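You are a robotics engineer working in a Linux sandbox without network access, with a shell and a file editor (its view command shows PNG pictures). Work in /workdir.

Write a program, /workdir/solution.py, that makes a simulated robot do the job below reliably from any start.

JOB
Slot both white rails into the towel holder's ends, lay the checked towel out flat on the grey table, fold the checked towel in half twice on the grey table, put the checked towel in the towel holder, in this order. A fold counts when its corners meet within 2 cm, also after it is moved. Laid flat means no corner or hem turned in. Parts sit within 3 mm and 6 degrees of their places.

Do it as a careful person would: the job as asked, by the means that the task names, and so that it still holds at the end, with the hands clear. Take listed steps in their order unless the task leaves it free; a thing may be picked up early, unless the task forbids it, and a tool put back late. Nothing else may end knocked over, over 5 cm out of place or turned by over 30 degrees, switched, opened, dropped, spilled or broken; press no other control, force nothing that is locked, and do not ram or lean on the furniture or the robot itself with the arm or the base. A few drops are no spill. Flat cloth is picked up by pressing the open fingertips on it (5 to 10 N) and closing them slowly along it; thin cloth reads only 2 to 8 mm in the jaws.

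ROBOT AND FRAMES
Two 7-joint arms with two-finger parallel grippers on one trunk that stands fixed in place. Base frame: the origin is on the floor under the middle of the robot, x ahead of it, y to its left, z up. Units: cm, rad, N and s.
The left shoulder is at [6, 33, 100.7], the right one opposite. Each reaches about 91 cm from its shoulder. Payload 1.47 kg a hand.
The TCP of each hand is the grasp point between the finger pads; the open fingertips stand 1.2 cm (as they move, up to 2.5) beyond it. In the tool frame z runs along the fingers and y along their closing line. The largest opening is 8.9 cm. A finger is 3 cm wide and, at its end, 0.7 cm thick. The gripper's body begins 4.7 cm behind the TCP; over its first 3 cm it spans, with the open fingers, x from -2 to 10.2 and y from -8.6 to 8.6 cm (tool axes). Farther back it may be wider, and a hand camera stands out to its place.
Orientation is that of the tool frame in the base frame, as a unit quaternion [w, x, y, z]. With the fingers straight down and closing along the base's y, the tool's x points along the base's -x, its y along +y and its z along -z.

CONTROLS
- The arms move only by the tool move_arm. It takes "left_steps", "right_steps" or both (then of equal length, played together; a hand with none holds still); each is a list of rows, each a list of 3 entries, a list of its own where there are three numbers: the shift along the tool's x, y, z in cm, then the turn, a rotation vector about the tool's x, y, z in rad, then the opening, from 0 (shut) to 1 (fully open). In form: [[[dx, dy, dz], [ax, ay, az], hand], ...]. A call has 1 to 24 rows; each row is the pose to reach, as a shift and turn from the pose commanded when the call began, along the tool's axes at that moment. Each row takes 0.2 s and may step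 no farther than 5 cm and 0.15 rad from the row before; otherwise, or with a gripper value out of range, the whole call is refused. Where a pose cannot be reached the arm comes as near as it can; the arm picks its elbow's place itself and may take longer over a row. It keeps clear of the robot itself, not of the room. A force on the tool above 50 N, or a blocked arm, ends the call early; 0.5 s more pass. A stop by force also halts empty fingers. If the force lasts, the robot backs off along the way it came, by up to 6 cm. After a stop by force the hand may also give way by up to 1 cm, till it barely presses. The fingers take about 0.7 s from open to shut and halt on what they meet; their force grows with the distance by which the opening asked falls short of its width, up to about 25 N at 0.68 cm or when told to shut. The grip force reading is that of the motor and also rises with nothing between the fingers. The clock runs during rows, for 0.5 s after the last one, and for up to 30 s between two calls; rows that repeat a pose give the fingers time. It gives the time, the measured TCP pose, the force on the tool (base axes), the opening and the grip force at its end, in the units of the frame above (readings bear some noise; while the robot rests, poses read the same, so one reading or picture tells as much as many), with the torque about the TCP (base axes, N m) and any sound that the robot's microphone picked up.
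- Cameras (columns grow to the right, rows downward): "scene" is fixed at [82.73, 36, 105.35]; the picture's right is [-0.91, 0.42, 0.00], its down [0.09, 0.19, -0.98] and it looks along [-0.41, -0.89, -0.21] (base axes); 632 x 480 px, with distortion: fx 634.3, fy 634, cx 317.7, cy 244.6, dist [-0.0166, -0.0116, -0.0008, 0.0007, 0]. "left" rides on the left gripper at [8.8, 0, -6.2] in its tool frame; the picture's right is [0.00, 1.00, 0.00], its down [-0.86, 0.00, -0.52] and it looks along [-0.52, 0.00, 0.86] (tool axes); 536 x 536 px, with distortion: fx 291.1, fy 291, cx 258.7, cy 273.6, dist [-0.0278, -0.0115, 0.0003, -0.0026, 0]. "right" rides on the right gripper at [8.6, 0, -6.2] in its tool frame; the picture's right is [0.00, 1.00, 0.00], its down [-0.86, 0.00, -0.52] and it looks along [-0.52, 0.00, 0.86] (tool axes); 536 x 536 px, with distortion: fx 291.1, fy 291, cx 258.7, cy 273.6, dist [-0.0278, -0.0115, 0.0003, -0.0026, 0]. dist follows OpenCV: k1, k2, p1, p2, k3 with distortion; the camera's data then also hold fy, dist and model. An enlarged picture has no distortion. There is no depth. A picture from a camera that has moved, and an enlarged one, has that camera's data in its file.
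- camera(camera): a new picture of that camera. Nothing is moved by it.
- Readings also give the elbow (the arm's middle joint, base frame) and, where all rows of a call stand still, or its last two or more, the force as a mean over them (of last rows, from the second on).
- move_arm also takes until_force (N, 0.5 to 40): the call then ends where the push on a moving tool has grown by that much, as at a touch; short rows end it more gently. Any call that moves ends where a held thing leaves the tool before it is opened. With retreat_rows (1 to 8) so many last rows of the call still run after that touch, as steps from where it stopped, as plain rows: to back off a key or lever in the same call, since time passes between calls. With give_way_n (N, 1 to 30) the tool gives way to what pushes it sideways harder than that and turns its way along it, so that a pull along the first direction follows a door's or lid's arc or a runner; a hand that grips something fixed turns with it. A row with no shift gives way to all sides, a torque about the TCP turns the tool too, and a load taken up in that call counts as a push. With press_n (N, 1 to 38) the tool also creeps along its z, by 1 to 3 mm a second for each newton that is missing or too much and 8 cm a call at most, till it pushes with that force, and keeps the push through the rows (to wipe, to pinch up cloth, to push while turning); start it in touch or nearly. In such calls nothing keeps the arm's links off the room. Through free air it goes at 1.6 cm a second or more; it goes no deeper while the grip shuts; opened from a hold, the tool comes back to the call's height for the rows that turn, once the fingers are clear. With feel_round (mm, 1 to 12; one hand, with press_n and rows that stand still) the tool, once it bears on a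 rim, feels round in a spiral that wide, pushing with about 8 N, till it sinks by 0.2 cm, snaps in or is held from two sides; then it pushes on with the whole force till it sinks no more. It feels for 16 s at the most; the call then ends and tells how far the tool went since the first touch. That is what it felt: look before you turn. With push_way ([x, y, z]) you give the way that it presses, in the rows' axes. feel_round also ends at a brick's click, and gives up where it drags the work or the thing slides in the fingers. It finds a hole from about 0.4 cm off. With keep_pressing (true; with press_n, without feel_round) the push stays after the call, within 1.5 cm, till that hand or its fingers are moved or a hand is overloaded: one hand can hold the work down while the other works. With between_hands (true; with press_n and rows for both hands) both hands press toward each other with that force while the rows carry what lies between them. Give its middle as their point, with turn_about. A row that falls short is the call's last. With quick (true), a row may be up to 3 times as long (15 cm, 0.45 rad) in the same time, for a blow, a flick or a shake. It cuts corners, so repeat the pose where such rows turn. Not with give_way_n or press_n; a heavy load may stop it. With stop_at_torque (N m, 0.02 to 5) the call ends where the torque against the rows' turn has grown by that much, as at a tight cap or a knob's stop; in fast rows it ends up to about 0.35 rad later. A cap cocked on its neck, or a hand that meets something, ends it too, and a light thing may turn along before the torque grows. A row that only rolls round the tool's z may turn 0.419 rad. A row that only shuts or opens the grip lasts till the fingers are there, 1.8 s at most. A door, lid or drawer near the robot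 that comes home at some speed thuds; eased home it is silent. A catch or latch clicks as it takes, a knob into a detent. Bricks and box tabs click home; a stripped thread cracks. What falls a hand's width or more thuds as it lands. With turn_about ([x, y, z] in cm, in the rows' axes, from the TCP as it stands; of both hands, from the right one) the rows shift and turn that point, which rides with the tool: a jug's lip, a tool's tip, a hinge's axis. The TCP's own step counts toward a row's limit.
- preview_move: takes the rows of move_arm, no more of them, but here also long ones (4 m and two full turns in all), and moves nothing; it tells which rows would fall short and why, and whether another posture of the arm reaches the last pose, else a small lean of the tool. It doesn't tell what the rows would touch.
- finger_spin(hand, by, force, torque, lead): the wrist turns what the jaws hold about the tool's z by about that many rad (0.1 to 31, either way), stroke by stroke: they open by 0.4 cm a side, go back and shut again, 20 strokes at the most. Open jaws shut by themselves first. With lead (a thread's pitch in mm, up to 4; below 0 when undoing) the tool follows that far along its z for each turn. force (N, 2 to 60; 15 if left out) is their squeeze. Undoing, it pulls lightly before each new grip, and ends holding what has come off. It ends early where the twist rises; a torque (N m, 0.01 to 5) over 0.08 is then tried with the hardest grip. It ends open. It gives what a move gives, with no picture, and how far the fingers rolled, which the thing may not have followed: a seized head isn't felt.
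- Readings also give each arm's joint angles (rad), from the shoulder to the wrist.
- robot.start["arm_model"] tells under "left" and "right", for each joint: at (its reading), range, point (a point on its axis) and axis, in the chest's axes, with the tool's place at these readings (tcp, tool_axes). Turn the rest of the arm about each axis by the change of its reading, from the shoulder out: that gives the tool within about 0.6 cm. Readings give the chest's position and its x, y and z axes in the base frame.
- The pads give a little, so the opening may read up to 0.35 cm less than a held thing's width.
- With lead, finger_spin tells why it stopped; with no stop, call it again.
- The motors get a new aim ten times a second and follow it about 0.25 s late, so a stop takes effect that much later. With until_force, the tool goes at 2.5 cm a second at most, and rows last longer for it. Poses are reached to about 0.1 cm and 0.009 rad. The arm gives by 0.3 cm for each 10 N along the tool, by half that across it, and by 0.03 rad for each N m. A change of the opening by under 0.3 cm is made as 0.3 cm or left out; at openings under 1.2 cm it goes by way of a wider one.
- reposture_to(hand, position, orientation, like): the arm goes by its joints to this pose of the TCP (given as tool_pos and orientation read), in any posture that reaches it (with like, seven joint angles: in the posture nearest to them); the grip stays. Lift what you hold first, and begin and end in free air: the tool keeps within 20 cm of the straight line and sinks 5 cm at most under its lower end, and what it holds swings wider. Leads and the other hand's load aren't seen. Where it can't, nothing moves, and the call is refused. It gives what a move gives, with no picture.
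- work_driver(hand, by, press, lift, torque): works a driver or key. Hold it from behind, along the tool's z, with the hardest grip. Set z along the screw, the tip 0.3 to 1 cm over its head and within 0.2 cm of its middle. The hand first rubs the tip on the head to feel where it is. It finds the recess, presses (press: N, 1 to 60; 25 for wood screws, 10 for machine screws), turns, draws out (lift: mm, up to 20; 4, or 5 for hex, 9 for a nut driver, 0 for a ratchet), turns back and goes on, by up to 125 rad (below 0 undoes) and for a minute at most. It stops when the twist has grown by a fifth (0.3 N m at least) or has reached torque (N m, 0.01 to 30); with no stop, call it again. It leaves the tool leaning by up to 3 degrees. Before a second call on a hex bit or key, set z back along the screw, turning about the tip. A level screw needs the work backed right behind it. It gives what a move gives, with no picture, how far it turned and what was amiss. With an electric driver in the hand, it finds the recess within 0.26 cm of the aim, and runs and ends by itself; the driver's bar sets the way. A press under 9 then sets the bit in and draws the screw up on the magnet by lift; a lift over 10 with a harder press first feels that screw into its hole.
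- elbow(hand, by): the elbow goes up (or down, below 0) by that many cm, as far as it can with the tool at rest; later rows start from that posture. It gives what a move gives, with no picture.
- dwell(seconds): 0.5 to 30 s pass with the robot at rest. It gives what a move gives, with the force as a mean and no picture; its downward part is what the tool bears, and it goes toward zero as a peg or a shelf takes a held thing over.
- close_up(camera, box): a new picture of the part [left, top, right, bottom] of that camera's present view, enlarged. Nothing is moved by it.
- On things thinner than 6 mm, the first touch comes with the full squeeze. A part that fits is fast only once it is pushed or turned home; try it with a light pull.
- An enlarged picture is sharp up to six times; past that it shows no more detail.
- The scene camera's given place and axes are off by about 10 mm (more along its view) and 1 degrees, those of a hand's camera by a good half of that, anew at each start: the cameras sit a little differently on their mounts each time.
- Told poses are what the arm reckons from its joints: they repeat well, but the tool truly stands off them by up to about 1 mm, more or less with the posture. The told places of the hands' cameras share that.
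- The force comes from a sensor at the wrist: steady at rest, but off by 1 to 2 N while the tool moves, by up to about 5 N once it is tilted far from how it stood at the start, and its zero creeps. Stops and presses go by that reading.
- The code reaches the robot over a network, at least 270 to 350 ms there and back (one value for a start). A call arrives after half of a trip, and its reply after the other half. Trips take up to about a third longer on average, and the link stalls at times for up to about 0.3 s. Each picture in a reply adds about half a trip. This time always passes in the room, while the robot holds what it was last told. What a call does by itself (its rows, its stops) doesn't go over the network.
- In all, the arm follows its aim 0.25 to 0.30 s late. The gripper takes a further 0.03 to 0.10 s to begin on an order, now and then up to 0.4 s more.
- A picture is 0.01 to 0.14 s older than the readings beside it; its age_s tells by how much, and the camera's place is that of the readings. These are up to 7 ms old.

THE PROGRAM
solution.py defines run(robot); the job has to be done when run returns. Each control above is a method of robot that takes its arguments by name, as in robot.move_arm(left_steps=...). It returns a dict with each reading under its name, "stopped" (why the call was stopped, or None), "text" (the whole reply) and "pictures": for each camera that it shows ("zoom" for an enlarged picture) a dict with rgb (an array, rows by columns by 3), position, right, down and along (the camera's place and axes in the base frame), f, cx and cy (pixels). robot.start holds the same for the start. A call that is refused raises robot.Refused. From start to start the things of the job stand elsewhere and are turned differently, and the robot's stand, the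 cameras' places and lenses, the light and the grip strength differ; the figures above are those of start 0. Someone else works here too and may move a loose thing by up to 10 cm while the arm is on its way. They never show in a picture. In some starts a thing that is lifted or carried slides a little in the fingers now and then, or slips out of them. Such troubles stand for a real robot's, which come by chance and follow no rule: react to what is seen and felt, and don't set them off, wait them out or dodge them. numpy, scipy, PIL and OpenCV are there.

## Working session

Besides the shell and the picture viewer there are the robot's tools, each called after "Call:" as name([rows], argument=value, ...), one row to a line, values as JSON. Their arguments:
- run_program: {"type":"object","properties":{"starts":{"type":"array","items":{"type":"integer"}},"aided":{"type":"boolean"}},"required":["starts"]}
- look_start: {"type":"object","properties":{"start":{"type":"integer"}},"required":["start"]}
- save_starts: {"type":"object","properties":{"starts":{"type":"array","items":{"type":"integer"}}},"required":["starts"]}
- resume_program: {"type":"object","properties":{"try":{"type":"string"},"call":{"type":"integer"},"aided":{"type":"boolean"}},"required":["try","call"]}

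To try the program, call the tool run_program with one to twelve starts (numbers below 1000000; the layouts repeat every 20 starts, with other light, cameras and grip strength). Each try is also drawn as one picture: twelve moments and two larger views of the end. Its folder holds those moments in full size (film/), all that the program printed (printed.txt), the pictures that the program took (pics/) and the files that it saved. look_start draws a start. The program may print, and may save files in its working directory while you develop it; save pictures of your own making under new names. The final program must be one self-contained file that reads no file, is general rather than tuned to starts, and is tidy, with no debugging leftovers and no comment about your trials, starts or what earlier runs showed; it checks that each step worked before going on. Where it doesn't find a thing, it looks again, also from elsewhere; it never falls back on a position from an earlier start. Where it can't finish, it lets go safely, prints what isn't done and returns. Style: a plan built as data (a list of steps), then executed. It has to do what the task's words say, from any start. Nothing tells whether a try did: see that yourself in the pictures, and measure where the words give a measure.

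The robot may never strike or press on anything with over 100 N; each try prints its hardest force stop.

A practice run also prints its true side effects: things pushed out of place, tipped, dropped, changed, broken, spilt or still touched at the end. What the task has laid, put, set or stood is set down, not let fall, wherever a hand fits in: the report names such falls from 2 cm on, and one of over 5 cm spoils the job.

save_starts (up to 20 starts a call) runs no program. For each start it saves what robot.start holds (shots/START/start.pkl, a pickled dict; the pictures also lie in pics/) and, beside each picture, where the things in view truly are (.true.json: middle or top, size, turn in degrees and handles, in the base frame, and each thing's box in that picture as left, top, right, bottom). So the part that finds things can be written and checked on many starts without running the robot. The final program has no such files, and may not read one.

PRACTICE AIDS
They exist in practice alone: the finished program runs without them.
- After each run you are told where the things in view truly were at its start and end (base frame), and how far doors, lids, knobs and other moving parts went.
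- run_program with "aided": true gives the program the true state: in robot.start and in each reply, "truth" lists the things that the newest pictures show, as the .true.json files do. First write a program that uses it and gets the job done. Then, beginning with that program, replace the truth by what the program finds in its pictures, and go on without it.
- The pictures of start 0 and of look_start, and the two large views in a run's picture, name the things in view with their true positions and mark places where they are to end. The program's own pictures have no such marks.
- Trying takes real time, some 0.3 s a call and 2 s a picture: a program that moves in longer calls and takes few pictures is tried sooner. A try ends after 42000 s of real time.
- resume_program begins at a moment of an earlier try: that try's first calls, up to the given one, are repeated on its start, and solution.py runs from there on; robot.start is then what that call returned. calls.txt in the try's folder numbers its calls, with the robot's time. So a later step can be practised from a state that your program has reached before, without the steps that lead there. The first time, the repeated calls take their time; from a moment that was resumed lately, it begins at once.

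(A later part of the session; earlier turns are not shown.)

```bash
cd /workdir && cat src/00_head.py src/10_arms.py src/20_view.py
```

```text
"""Slot two rails into a towel holder, spread a towel, fold it twice and lay it in the holder.

Lengths are in cm, angles in rad, forces in N; places are in the robot's base frame.
"""
import collections
import contextlib
import itertools
import math
from dataclasses import dataclass, replace
from functools import partial
from typing import Callable

import cv2
import numpy as np
from scipy import ndimage, optimize
from scipy.spatial.transform import Rotation

PI = math.pi
HANDS = ("left", "right")
TABLE_Z = 74.0


class Trouble(Exception):
    """A step did not go as planned."""


class Slipped(Trouble):
    """A hand has lost what it held."""


class Missed(Trouble):
    """The jaws have shut without what they were to take."""


class OutOfReach(Trouble):
    """An arm has stopped short of its pose."""


def unit(v):
    v = np.asarray(v, float)
    return v / np.linalg.norm(v)


def heading(angle):
    return np.array([math.cos(angle), math.sin(angle)])


def angle_of(v):
    return math.atan2(v[1], v[0])


def left_of(v):
    return np.array([-v[1], v[0]])


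def at_height(xy, z):
    xy = np.asarray(xy, float)[..., :2]
    return np.concatenate([xy, np.full(xy.shape[:-1] + (1,), float(z))], axis=-1)


def nearest_turn(angle, near, period=PI):
    """The angle, give or take whole periods, that lies closest to near."""
    return angle + period * round((near - angle) / period)


def excess(value, least, most):
    """How far a value lies outside a range."""
    return abs(value - np.clip(value, least, most))


def rectangle(centre, angle, length, width):
    along = heading(angle)
    signs = np.array([[1, 1], [-1, 1], [-1, -1], [1, -1]]) / 2
    return np.asarray(centre)[:2] + signs[:, :1] * length * along + signs[:, 1:] * width * left_of(along)


# ---------------------------------------------------------------- arms

SHOULDER = {"left": np.array([6.0, 33.0, 100.7]), "right": np.array([6.0, -33.0, 100.7])}
WRIST_BACK, WRIST_ASIDE, WRIST_RANGE = 24.68, 7.6, 63.8
FULL_GAP, FINGER_WIDTH, FINGER_THICKNESS = 8.89, 3.0, 0.7
ROWS_PER_CALL = 24
ROW_TURN = 0.135


def orientation(yaw, lean=(0.0, 0.0)):
    """Tool axes with the fingers down, turned by yaw and then leant toward the given (x, y).

    At yaw 0 the jaws close along y and the camera is on the robot's side.
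    """
    tip = Rotation.from_rotvec([lean[1], -lean[0], 0.0])
    return (tip * Rotation.from_euler("z", yaw)).as_matrix() @ np.diag([-1.0, 1.0, -1.0])


def outward(hand, pos):
    return unit(np.asarray(pos)[:2] - SHOULDER[hand][:2])


def easy_yaw(hand, pos):
    """The yaw in the middle of the wrist's range."""
    return angle_of(outward(hand, pos)) + PI


def closing_yaw(hand, pos, line):
    """The easier of the two yaws that close the jaws along this line."""
    return nearest_turn(angle_of(line) - PI / 2, easy_yaw(hand, pos))


def stretch(hand, pos, axes):
    """How far the wrist is from the shoulder in this pose."""
    span = np.asarray(pos) - WRIST_BACK * axes[:, 2] - SHOULDER[hand]
    along = span @ axes[:, 2]
    return math.hypot(along, math.sqrt(max(span @ span - along**2, 0.0)) - WRIST_ASIDE)


def lean_to_reach(hand, pos, lean=(0.0, 0.0), way=None, limit=WRIST_RANGE):
    """The given lean, with as little added along way (default: outward) as brings pos into reach."""
    out = outward(hand, pos)
    way = out if way is None else unit(way) * math.copysign(1.0, np.dot(way, out))
    lean = np.asarray(lean, float)
    amounts = np.arange(0.0, 1.8, 0.01)
    spans = []
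    for amount in amounts:
        spans.append(stretch(hand, pos, orientation(0.0, lean + amount * way)))
        if spans[-1] <= limit:
            break
    return lean + amounts[int(np.argmin(spans))] * way


def tip_length(gap):
    """How far the fingertips stand beyond the TCP at this opening."""
    return 2.5 - 0.0155 * gap**2


@dataclass
class Aim:
    """Where a hand is to go. A yaw or gap of None stays as it is."""
    pos: np.ndarray
    yaw: float = None
    gap: float = None
    lean: tuple = (0.0, 0.0)

    @classmethod
    def of(cls, pos, axes):
        fingers = axes[:, 2]
        sideways = np.linalg.norm(fingers[:2])
        lean = fingers[:2] * math.atan2(sideways, -fingers[2]) / max(sideways, 1e-9)
        turn = orientation(0.0, lean).T @ axes
        return cls(pos, -math.atan2(turn[1, 0], turn[0, 0]), None, lean)


def fingertips_at(hand, point, yaw, gap=None, lean=(0.0, 0.0)):
    """The pose that has the fingertips over this point, with their lowest edge at its height.

    Near the table the hand leans for reach across its closing line, so that both fingers stay level.
    """
    pos, length = np.asarray(point, float) + [0, 0, 2.5], tip_length(gap or 0.0)
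    half_size = np.array([FINGER_WIDTH / 2, (gap or 0.0) / 2 + FINGER_THICKNESS])
    low = point[2] < TABLE_Z + 10 and abs(heading(yaw) @ outward(hand, pos)) > 0.5
    for _ in range(3):
        full_lean = lean_to_reach(hand, pos, lean, heading(yaw) if low else None)
        axes = orientation(yaw, full_lean)
        pos = point - length * axes[:, 2] + [0, 0, half_size @ abs(axes[2, :2])]
    return Aim(pos, yaw, gap, full_lean)


PARKED = {"left": Aim(np.array([28.0, 38.0, 108.0]), PI, FULL_GAP),
          "right": Aim(np.array([21.0, -66.0, 108.0]), PI, FULL_GAP)}
PLAIN_POSTURE = {"left": [-0.2, 0.0, 0.0, 2.1, 0.0, 1.2, 0.0], "right": [-1.1, -0.2, 0.0, 2.1, 0.0, 1.2, 0.0]}
CLEAR_Z = 98.0


class Arms:
    """Moves the hands along straight legs and keeps their latest readings."""

    def __init__(self, robot):
        self.robot = robot
        self.readings = dict(robot.start)
        self.gap = {hand: self.width(hand) for hand in HANDS}
        self.holding = set()

    def call(self, control, **arguments):
        try:
            reply = getattr(self.robot, control)(**arguments)
        except self.robot.Refused as refusal:
            raise Trouble(f"{control} was refused: {refusal}") from refusal
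        if control != "preview_move":
            self.readings.update(reply)
        return reply

    def pos(self, hand):
        return np.array(self.readings[hand + "_tool_pos"], float)

    def axes(self, hand):
        w, x, y, z = self.readings[hand + "_orientation"]
        return Rotation.from_quat([x, y, z, w]).as_matrix()

    def width(self, hand):
        return self.readings[hand + "_gripper_width"]

    def force(self, hand):
        return np.array(self.readings[hand + "_wrist_force"], float)

    def here(self, hand):
        """The present pose as an Aim."""
        aim = Aim.of(self.pos(hand), self.axes(hand))
        roll = self.readings[hand + "_joint angles"][6] * (1 if hand == "left" else -1)
        return replace(aim, yaw=nearest_turn(aim.yaw, easy_yaw(hand, aim.pos) + roll, 2 * PI), gap=self.gap[hand])

    def _frames(self, legs, step):
        """Poses, one for each row, that lead through the legs; a leg maps hands to Aims."""
        last = {hand: self.here(hand) for leg in legs for hand in leg}
        frames = []
        for leg in legs:
            goal = dict(last)
            for hand, aim in leg.items():
                pos = np.asarray(aim.pos, float)
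                yaw = last[hand].yaw if aim.yaw is None else nearest_turn(aim.yaw, easy_yaw(hand, pos), 2 * PI)
                goal[hand] = Aim(pos, yaw, last[hand].gap if aim.gap is None else aim.gap, lean_to_reach(hand, pos, aim.lean))
            count = max(max(np.linalg.norm(goal[hand].pos - last[hand].pos) / step,
                            math.hypot(goal[hand].yaw - last[hand].yaw,
                                       np.linalg.norm(goal[hand].lean - last[hand].lean)) / ROW_TURN, 1)
                        for hand in goal)
            while True:
                part = [{hand: self._between(hand, last[hand], goal[hand], share) for hand in goal}
                        for share in np.linspace(0, 1, math.ceil(count) + 1)]
                turns = [Rotation.from_matrix(a[hand][1].T @ b[hand][1]).magnitude()
                         for a, b in zip(part, part[1:]) for hand in goal]
                if max(turns) <= ROW_TURN or count > 150:
                    break
                count *= 1.15
            frames += part[1:]
            last = goal
        return frames

    @staticmethod
    def _between(hand, start, end, share):
        pos = start.pos + share * (end.pos - start.pos)
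        lean = lean_to_reach(hand, pos, start.lean + share * (end.lean - start.lean), limit=WRIST_RANGE + 0.7)
        return pos, orientation(start.yaw + share * (end.yaw - start.yaw), lean), end.gap

    def _rows(self, frames):
        rows = {}
        for hand in frames[0]:
            pos, axes = self.pos(hand), self.axes(hand)
            rows[hand + "_steps"] = [
                [(axes.T @ (p - pos)).tolist(), Rotation.from_matrix(axes.T @ r).as_rotvec().tolist(),
                 float(np.clip(gap / FULL_GAP, 0, 1))] for p, r, gap in (frame[hand] for frame in frames)]
        return rows

    def _away(self, frame):
        """How far the hands are from a frame; a radian counts as 5 cm."""
        return max(math.dist(pos, self.pos(hand)) + 5 * Rotation.from_matrix(axes.T @ self.axes(hand)).magnitude()
                   for hand, (pos, axes, _) in frame.items())

    def play(self, frames, **options):
        """Runs the frames. True if they all ran, False if a touch that was asked for ended them.

        After a row that falls just short, the rest still run.
        """
        while frames:
            part, frames = frames[:ROWS_PER_CALL], frames[ROWS_PER_CALL:]
            reply = self.call("move_arm", **self._rows(part), **options)
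            self.gap.update({hand: frame[2] for hand, frame in part[-1].items()})
            stopped, reached = reply["stopped"], min(range(len(part)), key=lambda k: self._away(part[k]))
            if stopped and "left the tool" in stopped:
                if any(f"{hand} hand" in stopped for hand in self.holding):
                    raise Slipped(stopped)
                frames = part[reached:] + frames
            elif stopped and "until_force" in options and "limit" not in stopped:
                return False
            elif stopped:
                raise (OutOfReach if "blocked" in stopped else Trouble)(stopped)
            elif "out of reach" in reply["text"]:
                log("SHORT", reply["t"], reached, len(part), self._away(part[reached]), [line for line in reply["text"].splitlines() if "out of reach" in line], [reply[hand + "_joint angles"] for hand in part[0]])
                if self._away(part[reached]) > 1.8:
                    raise OutOfReach(next(line for line in reply["text"].splitlines() if "out of reach" in line))
                frames = part[reached + 1:] + frames
        return True

    def go(self, *legs, step=4.5, rest=0, **options):
        """Moves through the legs, at most step a row, then rests for so many rows."""
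        frames = self._frames(legs, step)
        return self.play(frames + frames[-1:] * rest, **options)

    def dash(self, legs):
        """Moves through the legs quickly, with one row for each."""
        self.play([{hand: (aim.pos, orientation(aim.yaw, aim.lean), aim.gap) for hand, aim in leg.items()} for leg in legs], quick=True)

    def can_go(self, *legs):
        frames = self._frames(legs, 4.5)
        keep = np.unique(np.linspace(0, len(frames) - 1, ROWS_PER_CALL).round().astype(int))
        return "every row is in reach" in self.call("preview_move", **self._rows([frames[i] for i in keep]))

    def shifted(self, hand, shift, gap=None):
        """The Aim that moves a hand by a shift without turning it."""
        return Aim(self.pos(hand) + shift, None, gap, self.here(hand).lean)

    def is_parked(self, hand):
        joints = np.subtract(self.readings[hand + "_joint angles"], PLAIN_POSTURE[hand])
        return math.dist(self.pos(hand), PARKED[hand].pos) < 2 and abs(joints[:6]).max() < 1.0

    def park(self, hands=HANDS):
        """Lifts these hands and takes them aside. An arm that has got twisted goes back to its plain posture."""
        hands = [hand for hand in hands if not self.is_parked(hand)]
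        if hands:
            with contextlib.suppress(OutOfReach):
                self.go({hand: self.shifted(hand, [0, 0, max(0.0, CLEAR_Z - self.pos(hand)[2])]) for hand in hands},
                        {hand: PARKED[hand] for hand in hands})
        hands = [hand for hand in hands if not self.is_parked(hand)]
        for hand, out in itertools.product(hands, (10, 0, -10)):
            pos = self.pos(hand)
            if pos[2] < CLEAR_Z - 4:
                with contextlib.suppress(OutOfReach):
                    self.go({hand: Aim(at_height(pos[:2] + out * outward(hand, pos), CLEAR_Z))})
        for hand in hands:
            log("REPOSTURE", hand, self.readings["t"], self.pos(hand), self.readings[hand + "_joint angles"])
            x, y, z, w = Rotation.from_matrix(orientation(PARKED[hand].yaw)).as_quat()
            self.call("reposture_to", hand=hand, position=PARKED[hand].pos.tolist(), orientation=[w, x, y, z], like=PLAIN_POSTURE[hand])
            log("   ->", self.readings["t"], self.pos(hand), self.readings[hand + "_joint angles"])

    def fingertips(self, hand):
        return self.pos(hand) + tip_length(self.width(hand)) * self.axes(hand)[:, 2]


# ---------------------------------------------------------------- pictures

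LENS = np.array([8.6, 0.0, -6.4])
CLEAR_TILT = 0.27
CLEAR_WAY = np.array([-math.sin(CLEAR_TILT), 0.0, math.cos(CLEAR_TILT)])


def tone(colours):
    red, green, blue = np.moveaxis(np.log(colours + 4.0), -1, 0)
    return np.stack([red - green, green - blue, green], axis=-1)


class View:
    """A picture of a hand camera. mount (a turn and a shift in the camera's axes) corrects its stated place."""

    def __init__(self, picture, mount, hand_open=True):
        self.hand_open = hand_open
        self.rgb = np.asarray(picture["rgb"])
        self.mount = mount
        self.stated_place = np.array(picture["position"], float)
        self.stated_axes = np.array([picture["right"], picture["down"], picture["along"]], float).T
        self.focal = np.array([picture["f"], picture.get("fy", picture["f"])], float)
        self.middle = np.array([picture["cx"], picture["cy"]], float)
        self.dist = np.array(picture.get("dist", np.zeros(5)), float)
        tones = tone(self.rgb[:int(self.middle[1]):4, ::4].astype(np.float32)).reshape(-1, 3)
        pale = tones[(tones[:, 0] < 0.13) & (abs(tones[:, 1] - 0.1) < 0.17) & (tones[:, 2] > 4.4)]
        self.table_tone = np.median(pale if len(pale) else tones, axis=0)

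    def pose(self, mount=None):
        mount = self.mount if mount is None else mount
        return (self.stated_place + self.stated_axes @ mount[3:],
                self.stated_axes @ Rotation.from_rotvec(mount[:3]).as_matrix())

    def project(self, points, mount=None):
        place, axes = self.pose(mount)
        local = (points - place) @ axes
        x, y = np.moveaxis(np.clip(local[..., :2] / np.maximum(local[..., 2:], 1e-3), -1.3, 1.3), -1, 0)
        k1, k2, p1, p2, k3 = self.dist
        r2 = x * x + y * y
        scale = 1 + r2 * (k1 + r2 * (k2 + r2 * k3))
        bent = np.stack([x * scale + 2 * p1 * x * y + p2 * (r2 + 2 * x * x),
                         y * scale + p1 * (r2 + 2 * y * y) + 2 * p2 * x * y], axis=-1)
        return bent * self.focal + self.middle

    def clear(self, pixels):
        """Which pixels lie inside the picture and beside the hand."""
        height, width = self.rgb.shape[:2]
        x, y = np.moveaxis((pixels - self.middle) / self.focal, -1, 0)
        inside = (pixels > 2).all(-1) & (pixels[..., 0] < width - 3) & (pixels[..., 1] < height - 3)
        above, beside = (0.22, abs(x) < 0.27) if self.hand_open else (0.13, (abs(x) < 0.14) | (abs(x) > 0.42))
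        return inside & ((y < above) | (beside & (y < 0.62)))

    def colours(self, pixels):
        pixels = pixels.astype(np.float32)
        return cv2.remap(self.rgb.astype(np.float32), pixels[..., 0], pixels[..., 1], cv2.INTER_LINEAR,
                         borderMode=cv2.BORDER_REPLICATE)

    def tones(self, points):
        """Redness, yellowness and lightness against the table at a grid of points, and which are in view."""
        pixels = self.project(points)
        return tone(self.colours(pixels)) - self.table_tone, self.clear(pixels)


class Eye:
    """The right hand's camera."""

    def __init__(self, arms):
        self.arms = arms
        self.mount = np.zeros(6)

    def snap(self):
        picture = self.arms.call("camera", camera="right")["pictures"]["right"]
        return View(picture, self.mount, self.arms.width("right") > 8)

    @staticmethod
    def aim_at(target, distance, yaw):
        """A pose that has the target amid the clear part of the picture, as steeply as the arm can."""
        for slant in np.arange(0.0, 1.0, 0.05):
            lean = -CLEAR_TILT * heading(yaw) + slant * outward("right", target)
            axes = orientation(yaw, lean)
            pos = np.asarray(target) - axes @ (distance * CLEAR_WAY + LENS)
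            if stretch("right", pos, axes) <= WRIST_RANGE:
                break
        return Aim(pos, yaw, FULL_GAP, lean)

    def look(self, target, distance, yaw=PI / 2):
        """A picture of the target, from as near to the chosen pose as the arm comes."""
        leg = {"right": self.aim_at(at_height(target, TABLE_Z), distance, yaw)}
        try:
            self.arms.go(leg, rest=1)
        except OutOfReach:
            self.arms.park(["right"])
            with contextlib.suppress(OutOfReach):
                self.arms.go(leg, rest=1)
        return self.snap()


class Chart:
    """A square grid over the table, for pictures redrawn as if from straight above. Rows run along x."""

    def __init__(self, centre, half, cell):
        self.cell = cell
        self.origin = np.asarray(centre, float)[:2] - half
        self.size = int(2 * half / cell) + 1
        self.points = self.origin + cell * np.moveaxis(np.indices((self.size, self.size)), 0, -1)

    def draw(self, view, z=TABLE_Z):
        return view.tones(at_height(self.points, z))

    def place(self, pixels):
        """Table coordinates of OpenCV points."""
        return self.origin + self.cell * np.asarray(pixels, float)[..., ::-1]

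    def pixel(self, points):
        return ((np.asarray(points, float)[..., :2] - self.origin) / self.cell)[..., ::-1]

    def disc(self, radius):
        size = 2 * max(1, round(radius / self.cell)) + 1
        return cv2.getStructuringElement(cv2.MORPH_ELLIPSE, (size, size))

    def tidy(self, mask, close, clean):
        """The mask with gaps up to one radius closed and specks up to the other removed."""
        mask = cv2.morphologyEx(mask.astype(np.uint8), cv2.MORPH_CLOSE, self.disc(close))
        return cv2.morphologyEx(mask, cv2.MORPH_OPEN, self.disc(clean)) > 0

    def grown(self, mask, radius):
        return cv2.dilate(mask.astype(np.uint8), self.disc(radius)) > 0

    def patches(self, mask, least_area):
        """The connected parts of a mask, largest first."""
        labels, count = ndimage.label(mask)
        areas = np.bincount(labels.ravel(), minlength=count + 1)[1:] * self.cell**2
        return [labels == k + 1 for k in np.argsort(-areas) if areas[k] >= least_area]

    def box_round(self, mask):
        """Centre, direction of the long side, length and width of the least rectangle round a mask."""
        corners = cv2.boxPoints(cv2.minAreaRect(self.points[mask].astype(np.float32))).astype(float)
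        short, long = sorted([corners[1] - corners[0], corners[2] - corners[1]], key=np.linalg.norm)
        return corners.mean(0), angle_of(long), np.linalg.norm(long), np.linalg.norm(short)

    def fill(self, polygon):
        mask = np.zeros((self.size, self.size), np.uint8)
        cv2.fillPoly(mask, [np.int32(np.round(self.pixel(polygon) * 16))], 1, shift=4)
        return mask > 0
```

```bash
cd /workdir && cat dev/log.py dev/h30.py dev/h9.py dev/kit.py dev/p1.py dev/build.sh; cat dev/hist.py
```

```text
import pickle
LOG = open('log.txt', 'w')
np.set_printoptions(precision=2, suppress=True, linewidth=250, legacy='1.25')
def _r(a): return round(a, 2) if isinstance(a, float) else [_r(b) for b in a] if isinstance(a, (list, tuple)) else a
def log(*a):
    if a and a[0] is not None: print(*map(_r, a), file=LOG, flush=True)
_N = [0]
_KINDS = (View, Body, Spot, Table, Chart, Corner)
def _plain(o):
    if isinstance(o, (list, tuple)): return [_plain(b) for b in o]
    if isinstance(o, _KINDS): return dict({k: _plain(v) for k, v in o.__dict__.items()}, _class=type(o).__name__)
    return o
def _unplain(o):
    if isinstance(o, list): return [_unplain(b) for b in o]
    if isinstance(o, dict) and '_class' in o:
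        x = object.__new__(globals()[o['_class']]); x.__dict__.update({k: _unplain(v) for k, v in o.items() if k != '_class'}); return x
    return o
def dump(name, o):
    _N[0] += 1; pickle.dump(_plain(o), open(f'dump_{_N[0]:02d}_{name}.pkl', 'wb'))
_ARMS = []
_STATE = ['mount', 'holder', 'held', 'filled', 'table', 'lane', 'where', 'tail', 'strung_out', 'trail', 'landing', 'packet', 'crease', 'half', 'flap', 'turns', 'way']
def keep(*things): _ARMS[:] = things
def begin(step):
    t = _ARMS[0].readings['t']
    log('STEP', step.name, t)
    pickle.dump([{k: _plain(v) for k, v in x.__dict__.items() if k in _STATE} for x in _ARMS[1:]], open(f'state_{t:06.1f}.pkl', 'wb'))
def restore(state):
    for x, d in zip(_ARMS[1:], state): x.__dict__.update({k: _unplain(v) for k, v in d.items()})
def truth(cam='right'):
    r = _ARMS[0].call('camera', camera=cam) if cam == 'scene' else _ARMS[0].readings
    t = [t for t in r.get('truth', []) if t['name'] == 'checked towel']
    if t:
        C = np.array(t[0]['own_corners'])
        log('   TRUTH', (C - [*C.mean(0)[:2], 74]).round(1).tolist(), C.mean(0)[:2], t[0]['lies_open'], t[0]['top_z'], 'pairs', np.array([np.linalg.norm(C[i] - C[j]) for i, j in ((0, 3), (1, 2), (0, 1), (3, 2), (0, 2), (1, 3))]).round(1))
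        return C
_SCENE = []
def peek(point, w=60, tag=''):
    arms = _ARMS[0]
    if not _SCENE: _SCENE.append(View(arms.call('camera', camera='scene')['pictures']['scene'], np.zeros(6)))
    u, v = _SCENE[0].project(np.asarray(point, float)[None])[0]
    u, v = np.clip(u, w, 631 - w), np.clip(v, w * .75, 479 - w * .75)
    r = arms.call('close_up', camera='scene', box=[int(u - w), int(v - w * .75), int(u + w), int(v + w * .75)])
    log('peek', tag, r.get('t', arms.readings['t']))
def shot(hand, tag=''):
    _ARMS[0].call('close_up', camera=hand, box=[149, 197, 369, 417]); log('shot', tag, hand, _ARMS[0].readings['t'], _ARMS[0].fingertips(hand), _ARMS[0].width(hand))
_begin = begin
_FOLDED = []
def begin(step):
    t = _ARMS[0].readings['t']
    again = 'a corner' in step.name or 'lay the towel flat' in step.name
    if 'fold it in half' in step.name: _FOLDED.append(t)
    if (_FOLDED and again) or (t > CAP and ('a corner' in step.name or 'rail' in step.name)): raise SystemError('time')
    _begin(step)
CAP = 620
def run(robot):
    arms = Arms(robot)
    try: print([s.name for s in execute(make_plan(arms), arms)])
    except SystemError: print('time cap')
_begin = begin
def begin(step):
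    if _ARMS[0].readings['t'] > CAP and ('a corner' in step.name or 'rail' in step.name or 'flat' in step.name): raise SystemError('time')
    _begin(step)
CAP = 900
def run(robot):
    arms = Arms(robot)
    try: print([s.name for s in execute(make_plan(arms), arms)])
    except SystemError: print('time cap')
import os, sys, glob, json, pickle, importlib.util, types, time
sys.path.insert(0, '/workdir/dev')
import numpy as np, cv2
from tools import load
from mont import mont
from lay import things
S = types.ModuleType('S'); sys.modules['S'] = S
exec(compile(''.join(open(f).read() for f in sorted(glob.glob('/workdir/src/*.py'))), 'src', 'exec'), S.__dict__)
def sdir(s): return f'/workdir/runs/023_start{s}' if s < 9 else f'/workdir/runs/024_start{s}'
def views(d, mount=None, cam='right'):
    mount = np.zeros(6) if mount is None else mount
    return [S.View(load(f), mount) for f in sorted(glob.glob(d + f'/pics/*_{cam}.png')) if '/000_' not in f]
np.set_printoptions(precision=2, suppress=True, linewidth=170)
def _r(a): return round(float(a), 2) if isinstance(a, float) else [_r(b) for b in a] if isinstance(a, (list, tuple)) else a
S.log = lambda *a: print(*map(_r, a)); S.dump = lambda *a: None
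def undump(f):
    def un(o):
        if isinstance(o, list): return [un(b) for b in o]
        if isinstance(o, dict) and '_class' in o:
            x = object.__new__(getattr(S, o.pop('_class'))); x.__dict__.update(o); return x
        return o
    return un(pickle.load(open(f, 'rb')))
from kit import *
def rect(view, spot, z, l, w, cell=.05):
    a, b = np.meshgrid(np.arange(-l, l, cell), np.arange(w, -w, -cell))
    pts = spot.centre + a[..., None] * S.heading(spot.angle) + b[..., None] * S.left_of(S.heading(spot.angle))
    return view.colours(view.project(S.at_height(pts, z))).astype(np.uint8)
if __name__ == '__main__':
    d = '/workdir/runs/081_start250/'
    ims = []
    v, w = undump(d + 'dump_11_cloth.pkl'); c = S.Cloth(v, w, 0); q = c.quadrangle()[0]
    ims.append(rect(v, S.Spot(q.mean(0), S.angle_of(q[0] - q[1])), 74.15, 26, 19, .075))
    for k, z in ((15, 74.6), (17, 74.6), (19, 75.5)):
        v, w = undump(d + f'dump_{k}_cloth.pkl'); p = undump(d + f'dump_{k+1}_packet.pkl')
        ims.append(rect(v, p, z, 14, 10.2, .0404))
    ims = [cv2.resize(i, (694, 506)) for i in ims]
    cv2.imwrite('/workdir/tmp/m.png', np.vstack([np.hstack(ims[:2]), np.hstack(ims[2:])])[..., ::-1])
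#!/bin/bash
# build.sh [dev files appended] | final
cd /workdir
if [ "$1" == final ]; then cat src/*.py | grep -v -E '^\s*(log|dump|truth)\(' > solution.py; else cat src/*.py dev/log.py $@ > solution.py; fi
python3 -c "import ast;ast.parse(open('solution.py').read())"; date
"""compact step history of runs"""
import sys,glob,re
AB={'take the towel by a corner':'\n   C','take the opposite corner':'D','take it by a hem':'H','lay it down by that hem':'LB','lay the towel flat':'F','pinch its middle':'P1','fold it in half':'F1','see that the first fold meets':'c1','pinch its new middle':'P2','fold it in half again':'F2','look at the holder again':'hold','see that the second fold meets':'c2','slide the folded towel up to the holder':'slide','gather its closed edge':'scoop','draw it into the holder':'tow','see that it lies folded in the holder':'c3','take the hands clear':'END','find the rails':'r','slot the first rail':'R1','slot the second rail':'R2'}
for d in sorted(sum([glob.glob(f'/workdir/runs/{a}*') for a in sys.argv[1:]],[])):
    out=[]; last=''; step=''
    for l in open(d+'/log.txt').read().splitlines():
        if l.startswith('STEP'):
            name,t=l[5:].rsplit(' ',1); step=AB.get(name,'')
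            if step: out.append(step+(' %d'%float(t) if step.strip() in('C','F','P1','P2','END','scoop') else ''))
        elif l.startswith('TROUBLE'): out.append('!!<'+re.sub(r"^TROUBLE \w+\(.",'',l)[:44].replace('the towel','t.').rstrip("')\"")+'>')
        elif l.startswith('taut'): out.append('s%.0f'%float(l.split()[1]))
        elif l.startswith('pinch [') : out.append('('+','.join(re.findall(r'\]\)?,? (\d\.\d+)',l))+')')
        elif l.startswith('lifted'): out.append('^'+l.split()[-1])
        elif l.startswith('scoop '): out.append('('+l.split()[-1]+')')
        elif l.startswith('turn over'): out.append('TURN')
        elif l.startswith('flick'): out.append('flick')
        elif l.startswith('folded') : pass
        elif 'TRUTH' in l and step in('c1','c2','c3'):
            p=[float(x) for x in re.search(r'pairs \[([^\]]*)\]',l).group(1).split()]
            out.append('{%.1f}'%(max(p[:2]) if step=='c1' else max(p)))
    print(d[14:],' '.join(out))
```

```bash
cd /workdir && python3 dev/hist.py 091 | cut -c1-220
```

```text
091_start300 r R1 R2 
   C 125 (0.45) D (0.59) H s52 (0.28) s30 LB F 276 (0.28,0.66) P1 408 (0.24,0.28) F1 c1 {0.9} P2 473 (0.35) ^0.35 (0.45) ^0.45 F2 hold c2 {1.5} slide scoop 575 (0.84) tow c3 {1.6} END 616
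091_start301 r R1 R2 
   C 123 (0.52) D (0.24) H s52 (0.24) s30 LB F 266 (0.2,0.44) P1 370 (0.24,0.24) F1 c1 {0.7} P2 419 (0.36) ^0.36 (0.56) ^0.56 F2 hold c2 {1.1} !!<t.'s corners do not meet>
091_start302 r R1 R2 
   C 133 (0.4) D (0.44) H s52 (0.84) (0.24) s24 LB F 305 (0.44,0.48) P1 411 (0.24,0.24) F1 c1 {2.4} P2 463 (0.28) ^0.28 (0.44) ^0.44 (1.12) ^1.12 (1.24) ^1.24 (1.08) ^1.08 !!<the jaws do not catch the lower layer> c1 {2.
091_start303 r R1 R2 
   C 126 (0.43) D (0.24) H s50 (0.24) s25 LB F 268 (0.24,0.24) P1 364 (0.24,0.24) F1 c1 {0.7} P2 412 (0.36) ^0.36 (0.48) ^0.48 F2 hold c2 {1.4} slide scoop 513 (0.92) tow c3 {1.4} END 551
091_start304 r R1 R2 
   C 129 (0.25) D (0.25) H s52 (0.47) s27 LB F 277 (0.53,0.25) flick flick TURN (1.05,0.25) (0.4,0.43) flick P1 700 (0.25,0.31) F1 c1 {2.6} P2 756 (0.4) ^0.4 (0.47) ^0.47 F2 !!<move_arm was refused: row 1 steps farther t
091_start305 r R1 R2 
   C 129 (0.47) D (0.72) (0.2) H s49 (0.2) s26 LB F 293 !!<t.'s far hem does not lie open> 
   C 315 (0.12) (1.25) (0.25) D (0.47) H s51 (0.25) s21 !!<the corners in hand do not end one hem> 
   C 548 (0.33) D (0.35) H s48 (0.0) (0.28) s24 LB F 713 !!<t.'s far hem does not lie open>
091_start306 r R1 R2 
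   C 124 (0.45) D (0.13) (0.29) H s52 (0.48) s29 LB F 289 (0.19,0.26) P1 382 (0.58,0.26) F1 c1 {0.6} P2 444 (0.38) ^0.38 (0.61) ^0.61 F2 hold c2 {0.9} slide scoop 543 (0.77) tow c3 {1.4} !!<t.'s corners do not meet>
091_start307 r R1 !!<stopped in row 6 (right hand): the held thin> r R1 R2 
   C 172 (0.41) D (0.44) H s48 (0.07) !!<no corner lies next to the held one> 
   C 344 (0.44) D (0.54) H s44 (0.37) s27 LB F 489 !!<t.'s far hem does not lie open> 
   C 503 (0.44) D (0.31) H s52 (0.51) s30 LB F 664 (0.54,0.24) TURN (0.37,0.31) (0.48,0.51) P1 1038 (0.24,0.31) F1 c1 {0.5} P2 1101 (0.41) ^0.41 (0.61) ^0.61 F2 hold c2 {1.1} !!<t.'s corners do not meet>
091_start308 r R1 R2 
   C 149 (0.41) D (0.22) H s52 (0.63) s22 LB F 302 (0.22,0.67) !!<stopped in row 4 (right hand): the held thin> 
   C 371 (0.33) D (0.55) H s52 (0.22) s24 LB F 520 (0.22,0.18) P1 617 (0.22,0.22) F1 c1 {2.8} P2 671 (0.37) ^0.37 (0.41) ^0.41 F2 hold c2 {2.1} !!<t.'s corners do not meet>
091_start309 r R1 R2 
   C 131 (0.24) D (0.53) H s52 (0.0) (0.36) s25 LB F 309 (0.19,0.48) P1 410 (0.24,0.24) F1 c1 {0.3} P2 464 (0.36) ^0.36 (0.41) ^0.41 F2 hold !!<a rail is not seen in its slot> r R1 R2 !!<the rail does not go into its slo
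091_start310 r R1 !!<stopped in row 18 (right hand): the held thi> r R1 !!<the rail does not go into its slot> r R1 !!<the rail does not go into its slot> r R1 !!<the rail does not go into its slot> r R1 !!<right hand ou
091_start311 r R1 R2 
   C 130 (0.44) D (0.0) (0.52) H s51 (0.6) s30 LB F 299 (0.32,0.28) flick P1 463 (0.32,0.32) F1 c1 {0.9} P2 518 (0.4) ^0.4 (0.56) ^0.56 F2 hold c2 {1.5} slide scoop 627 (0.72) tow c3 {1.7} !!<t.'s corners do not meet>
```

```bash
cd /workdir && for s in 300 301 302 303 304 306 307 308 309 311; do echo == $s; grep -B1 -E "^flat\?" runs/091_start$s/log.txt | grep -v '^--' | cut -c1-170 | tail -4; done
```

```text
== 300
   TRUTH [[22.2, -15.4, 0.6], [20.0, 18.0, 0.1], [-22.0, 15.3, -2.4], [-20.2, -17.8, 0.1]] [ 48.2  -10.97] 0.91 76.2 pairs [42.5 42.2 33.5 33.2 53.9 53.8]
flat? [41.23 33.46 43.28 33.26] 0.96 [0.3, 0.96, 0.64, 0.2] [ 68.36   6.69  27.19   4.37  27.56 -29.09  70.75 -26.48]
   TRUTH [[24.7, -15.2, 0.7], [22.6, 18.0, 0.1], [-24.9, 15.2, 0.1], [-22.4, -18.0, 0.2]] [ 57.5  -10.35] 1.0 74.8 pairs [47.2 47.6 33.4 33.2 58.2 57.6]
flat? [47.63 33.35 47.48 33.18] 0.5 [0.17, 0.31, 0.5, 0.1] [ 80.09   7.49  32.55   4.62  35.06 -28.63  82.44 -25.61]
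== 301
   TRUTH [[23.1, -16.1, 0.2], [22.9, 16.7, 0.3], [-23.4, 16.3, 0.1], [-22.7, -16.8, 0.2]] [ 46.38 -15.07] 0.97 75.4 pairs [45.8 46.3 32.8 33.1 56.7 56.6]
flat? [46.34 33.6  45.68 33.1 ] 0.49 [0.26, 0.49, 0.45, 0.41] [ 69.08   1.76  22.74   1.3   23.78 -32.28  69.45 -31.34]
   TRUTH [[23.7, -16.4, 0.4], [23.6, 16.4, 0.3], [-23.8, 16.6, 0.1], [-23.6, -16.6, 0.2]] [ 48.98 -14.9 ] 1.0 74.8 pairs [47.3 47.4 32.8 33.2 57.8 57.6]
flat? [47.3  33.56 47.22 32.85] 0.46 [0.04, 0.46, 0.46, 0.27] [ 72.33   1.4   25.04   1.7   25.46 -31.85  72.68 -31.46]
== 302
   TRUTH [[18.5, -22.1, 0.1], [23.9, 10.8, 0.1], [-17.6, 21.4, 0.1], [-24.9, -10.2, 1.0]] [47.48 -6.82] 0.94 75.6 pairs [45.  42.8 33.3 32.4 56.5 53.1]
flat? [42.65 33.41 46.17 33.24] 0.93 [0.21, 0.4, 0.82, 0.93] [ 71.31   3.64  30.1   14.65  22.04 -17.77  66.76 -29.29]
   TRUTH [[20.4, -20.4, 0.1], [25.8, 12.3, 0.1], [-20.9, 20.2, 0.1], [-25.2, -12.0, 1.2]] [54.13 -9.58] 1.0 75.2 pairs [46.4 47.4 33.1 32.5 57.9 56.5]
flat? [46.73 33.29 47.48 33.14] 0.71 [0.36, 0.36, 0.71, 0.38] [ 79.44   2.88  33.34  10.52  28.08 -22.34  74.94 -29.96]
== 303
   TRUTH [[21.6, -18.3, 0.1], [24.4, 14.8, 0.4], [-21.8, 18.3, 0.1], [-24.2, -14.9, 0.5]] [44.85 -7.12] 0.99 75.1 pairs [46.  46.4 33.2 33.3 56.8 57. ]
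flat? [46.44 33.45 46.71 33.35] 0.82 [0.26, 0.36, 0.15, 0.82] [ 69.17   7.89  22.87  11.46  20.39 -21.9   66.97 -25.39]
   TRUTH [[22.2, -18.3, 0.1], [24.8, 14.8, 0.5], [-22.5, 18.3, 0.1], [-24.7, -14.8, 0.5]] [48.85 -7.5 ] 1.0 74.8 pairs [47.  47.4 33.2 33.2 57.8 57.7]
flat? [47.34 33.4  47.5  33.28] 0.52 [0.1, 0.38, 0.12, 0.52] [ 73.53   7.51  26.33  11.1   23.95 -22.22  71.33 -25.7 ]
== 304
   TRUTH [[-20.3, -21.4, 0.1], [-23.5, 8.7, 1.8], [18.2, 22.4, 0.1], [25.7, -9.7, 0.4]] [54.42 -3.6 ] 1.0 75.8 pairs [47.5 43.9 30.3 33.  58.3 52.5]
flat? [47.06 33.16 47.92 33.56] 2.54 [0.46, 2.54, 0.56, 0.32] [ 72.99  19.3   27.42   7.53  34.11 -24.95  80.62 -13.39]
   TRUTH [[-19.6, -21.7, 0.1], [-26.2, 10.4, 1.6], [19.2, 21.8, 0.1], [26.5, -10.4, 0.5]] [53.38 -2.95] 1.0 75.6 pairs [47.4 46.8 32.7 33.  58.2 56.7]
flat? [47.59 33.53 47.64 33.45] 0.38 [0.38, 0.31, 0.38, 0.32] [ 73.08  19.08  26.75   8.18  34.02 -24.55  80.38 -13.56]
== 306
   TRUTH [[19.3, -20.5, 0.2], [25.7, 11.4, 0.4], [-19.3, 20.8, 0.1], [-25.7, -11.8, 0.5]] [46.8  -4.62] 0.98 75.3 pairs [45.8 46.  32.5 33.2 56.5 56.4]
flat? [45.78 33.4  45.89 33.38] 0.52 [0.4, 0.34, 0.41, 0.52] [ 72.23   7.39  27.27  16.04  20.97 -16.77  66.04 -25.41]
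   TRUTH [[19.8, -20.9, 0.2], [26.5, 11.2, 0.4], [-19.8, 21.2, 0.1], [-26.5, -11.4, 0.4]] [50.1  -4.97] 1.0 74.8 pairs [47.3 47.4 32.8 33.3 57.8 57.6]
flat? [47.12 33.38 47.35 33.08] 0.49 [0.1, 0.37, 0.37, 0.36] [ 76.17   6.45  30.03  16.03  23.48 -16.7   69.91 -26.03]
== 307
   TRUTH [[-17.0, -15.2, -13.5], [-18.5, 17.3, -11.2], [18.5, 15.6, 0.1], [16.8, -17.6, 0.1]] [50.15 -6.38] 0.76 74.7 pairs [36.5 38.7 32.6 33.2 48.9 50.9]
flat? [35.07 33.15 33.83 33.23] 0.67 [0.58, 0.24, 0.3, 0.34] [ 69.19   9.25  34.17  10.92  33.4  -22.22  67.19 -23.91]
   TRUTH [[-24.8, -15.4, 0.1], [-22.6, 18.0, 0.7], [24.7, 15.4, 0.1], [22.8, -18.0, 0.1]] [59.92 -7.05] 1.0 74.7 pairs [47.7 47.4 33.4 33.4 58.2 57.9]
flat? [47.62 33.41 47.47 33.34] 0.4 [0.4, 0.14, 0.19, 0.3] [ 84.93   8.36  37.38  11.07  35.36 -22.28  82.76 -24.91]
== 308
   TRUTH [[22.5, 12.4, 0.1], [16.4, -19.8, 1.4], [-22.6, -12.4, -1.3], [-16.4, 19.8, 0.7]] [53.27  8.25] 0.85 76.1 pairs [39.6 39.8 32.8 32.9 51.5 51.3]
flat? [39.83 33.33 40.34 33.3 ] 1.09 [0.62, 0.12, 1.09, 0.63] [ 76.06  20.56  36.97  28.21  30.17  -4.42  69.77 -12.14]
   TRUTH [[26.2, 12.0, 0.1], [20.1, -20.2, 1.2], [-26.1, -12.0, 0.1], [-20.2, 20.2, 0.7]] [62.3   6.45] 1.0 75.2 pairs [47.1 46.9 32.7 32.8 57.5 57.1]
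flat? [47.04 33.27 47.21 32.97] 0.64 [0.27, 0.14, 0.64, 0.46] [ 88.38  18.3   42.16  27.03  35.93  -5.65  82.37 -14.12]
== 309
   TRUTH [[20.4, -20.0, 0.1], [23.4, 12.8, 0.1], [-19.3, 20.0, 0.1], [-24.6, -12.8, 0.1]] [46.27 -4.15] 0.95 75.6 pairs [45.6 43.3 32.9 33.2 56.4 54.4]
flat? [43.22 33.46 46.59 33.35] 0.89 [0.35, 0.4, 0.59, 0.89] [ 69.57   8.74  26.98  16.13  21.3  -16.85  67.25 -24.52]
   TRUTH [[21.9, -18.8, 0.1], [24.9, 14.0, 0.1], [-21.9, 19.0, 0.1], [-24.8, -14.2, 0.1]] [50.62 -5.85] 1.0 74.7 pairs [46.9 47.1 32.8 33.2 57.8 57.1]
flat? [46.87 33.37 47.61 33.15] 0.6 [0.58, 0.4, 0.6, 0.35] [ 75.31   8.53  28.68  13.27  25.36 -19.94  72.74 -24.53]
== 311
   TRUTH [[25.4, -14.4, 0.5], [21.4, 18.8, 0.1], [-25.8, 13.8, 0.1], [-21.1, -18.2, 1.0]] [ 57.58 -18.35] 1.0 75.0 pairs [46.7 47.5 33.4 32.4 58.4 56.4]
flat? [47.29 33.41 47.33 33.1 ] 0.88 [0.26, 0.34, 0.88, 0.11] [ 79.05   0.37  32.01  -4.5   35.92 -37.68  82.97 -32.5 ]
   TRUTH [[25.5, -14.2, 0.5], [21.5, 19.0, 0.1], [-25.6, 13.9, 0.1], [-21.5, -18.8, 1.0]] [ 57.45 -18.52] 1.0 75.0 pairs [47.2 47.5 33.4 33.  58.4 57.3]
flat? [47.28 33.43 47.33 33.07] 0.38 [0.17, 0.38, 0.31, 0.09] [ 79.07   0.32  32.03  -4.49  35.97 -37.69  83.01 -32.52]
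```

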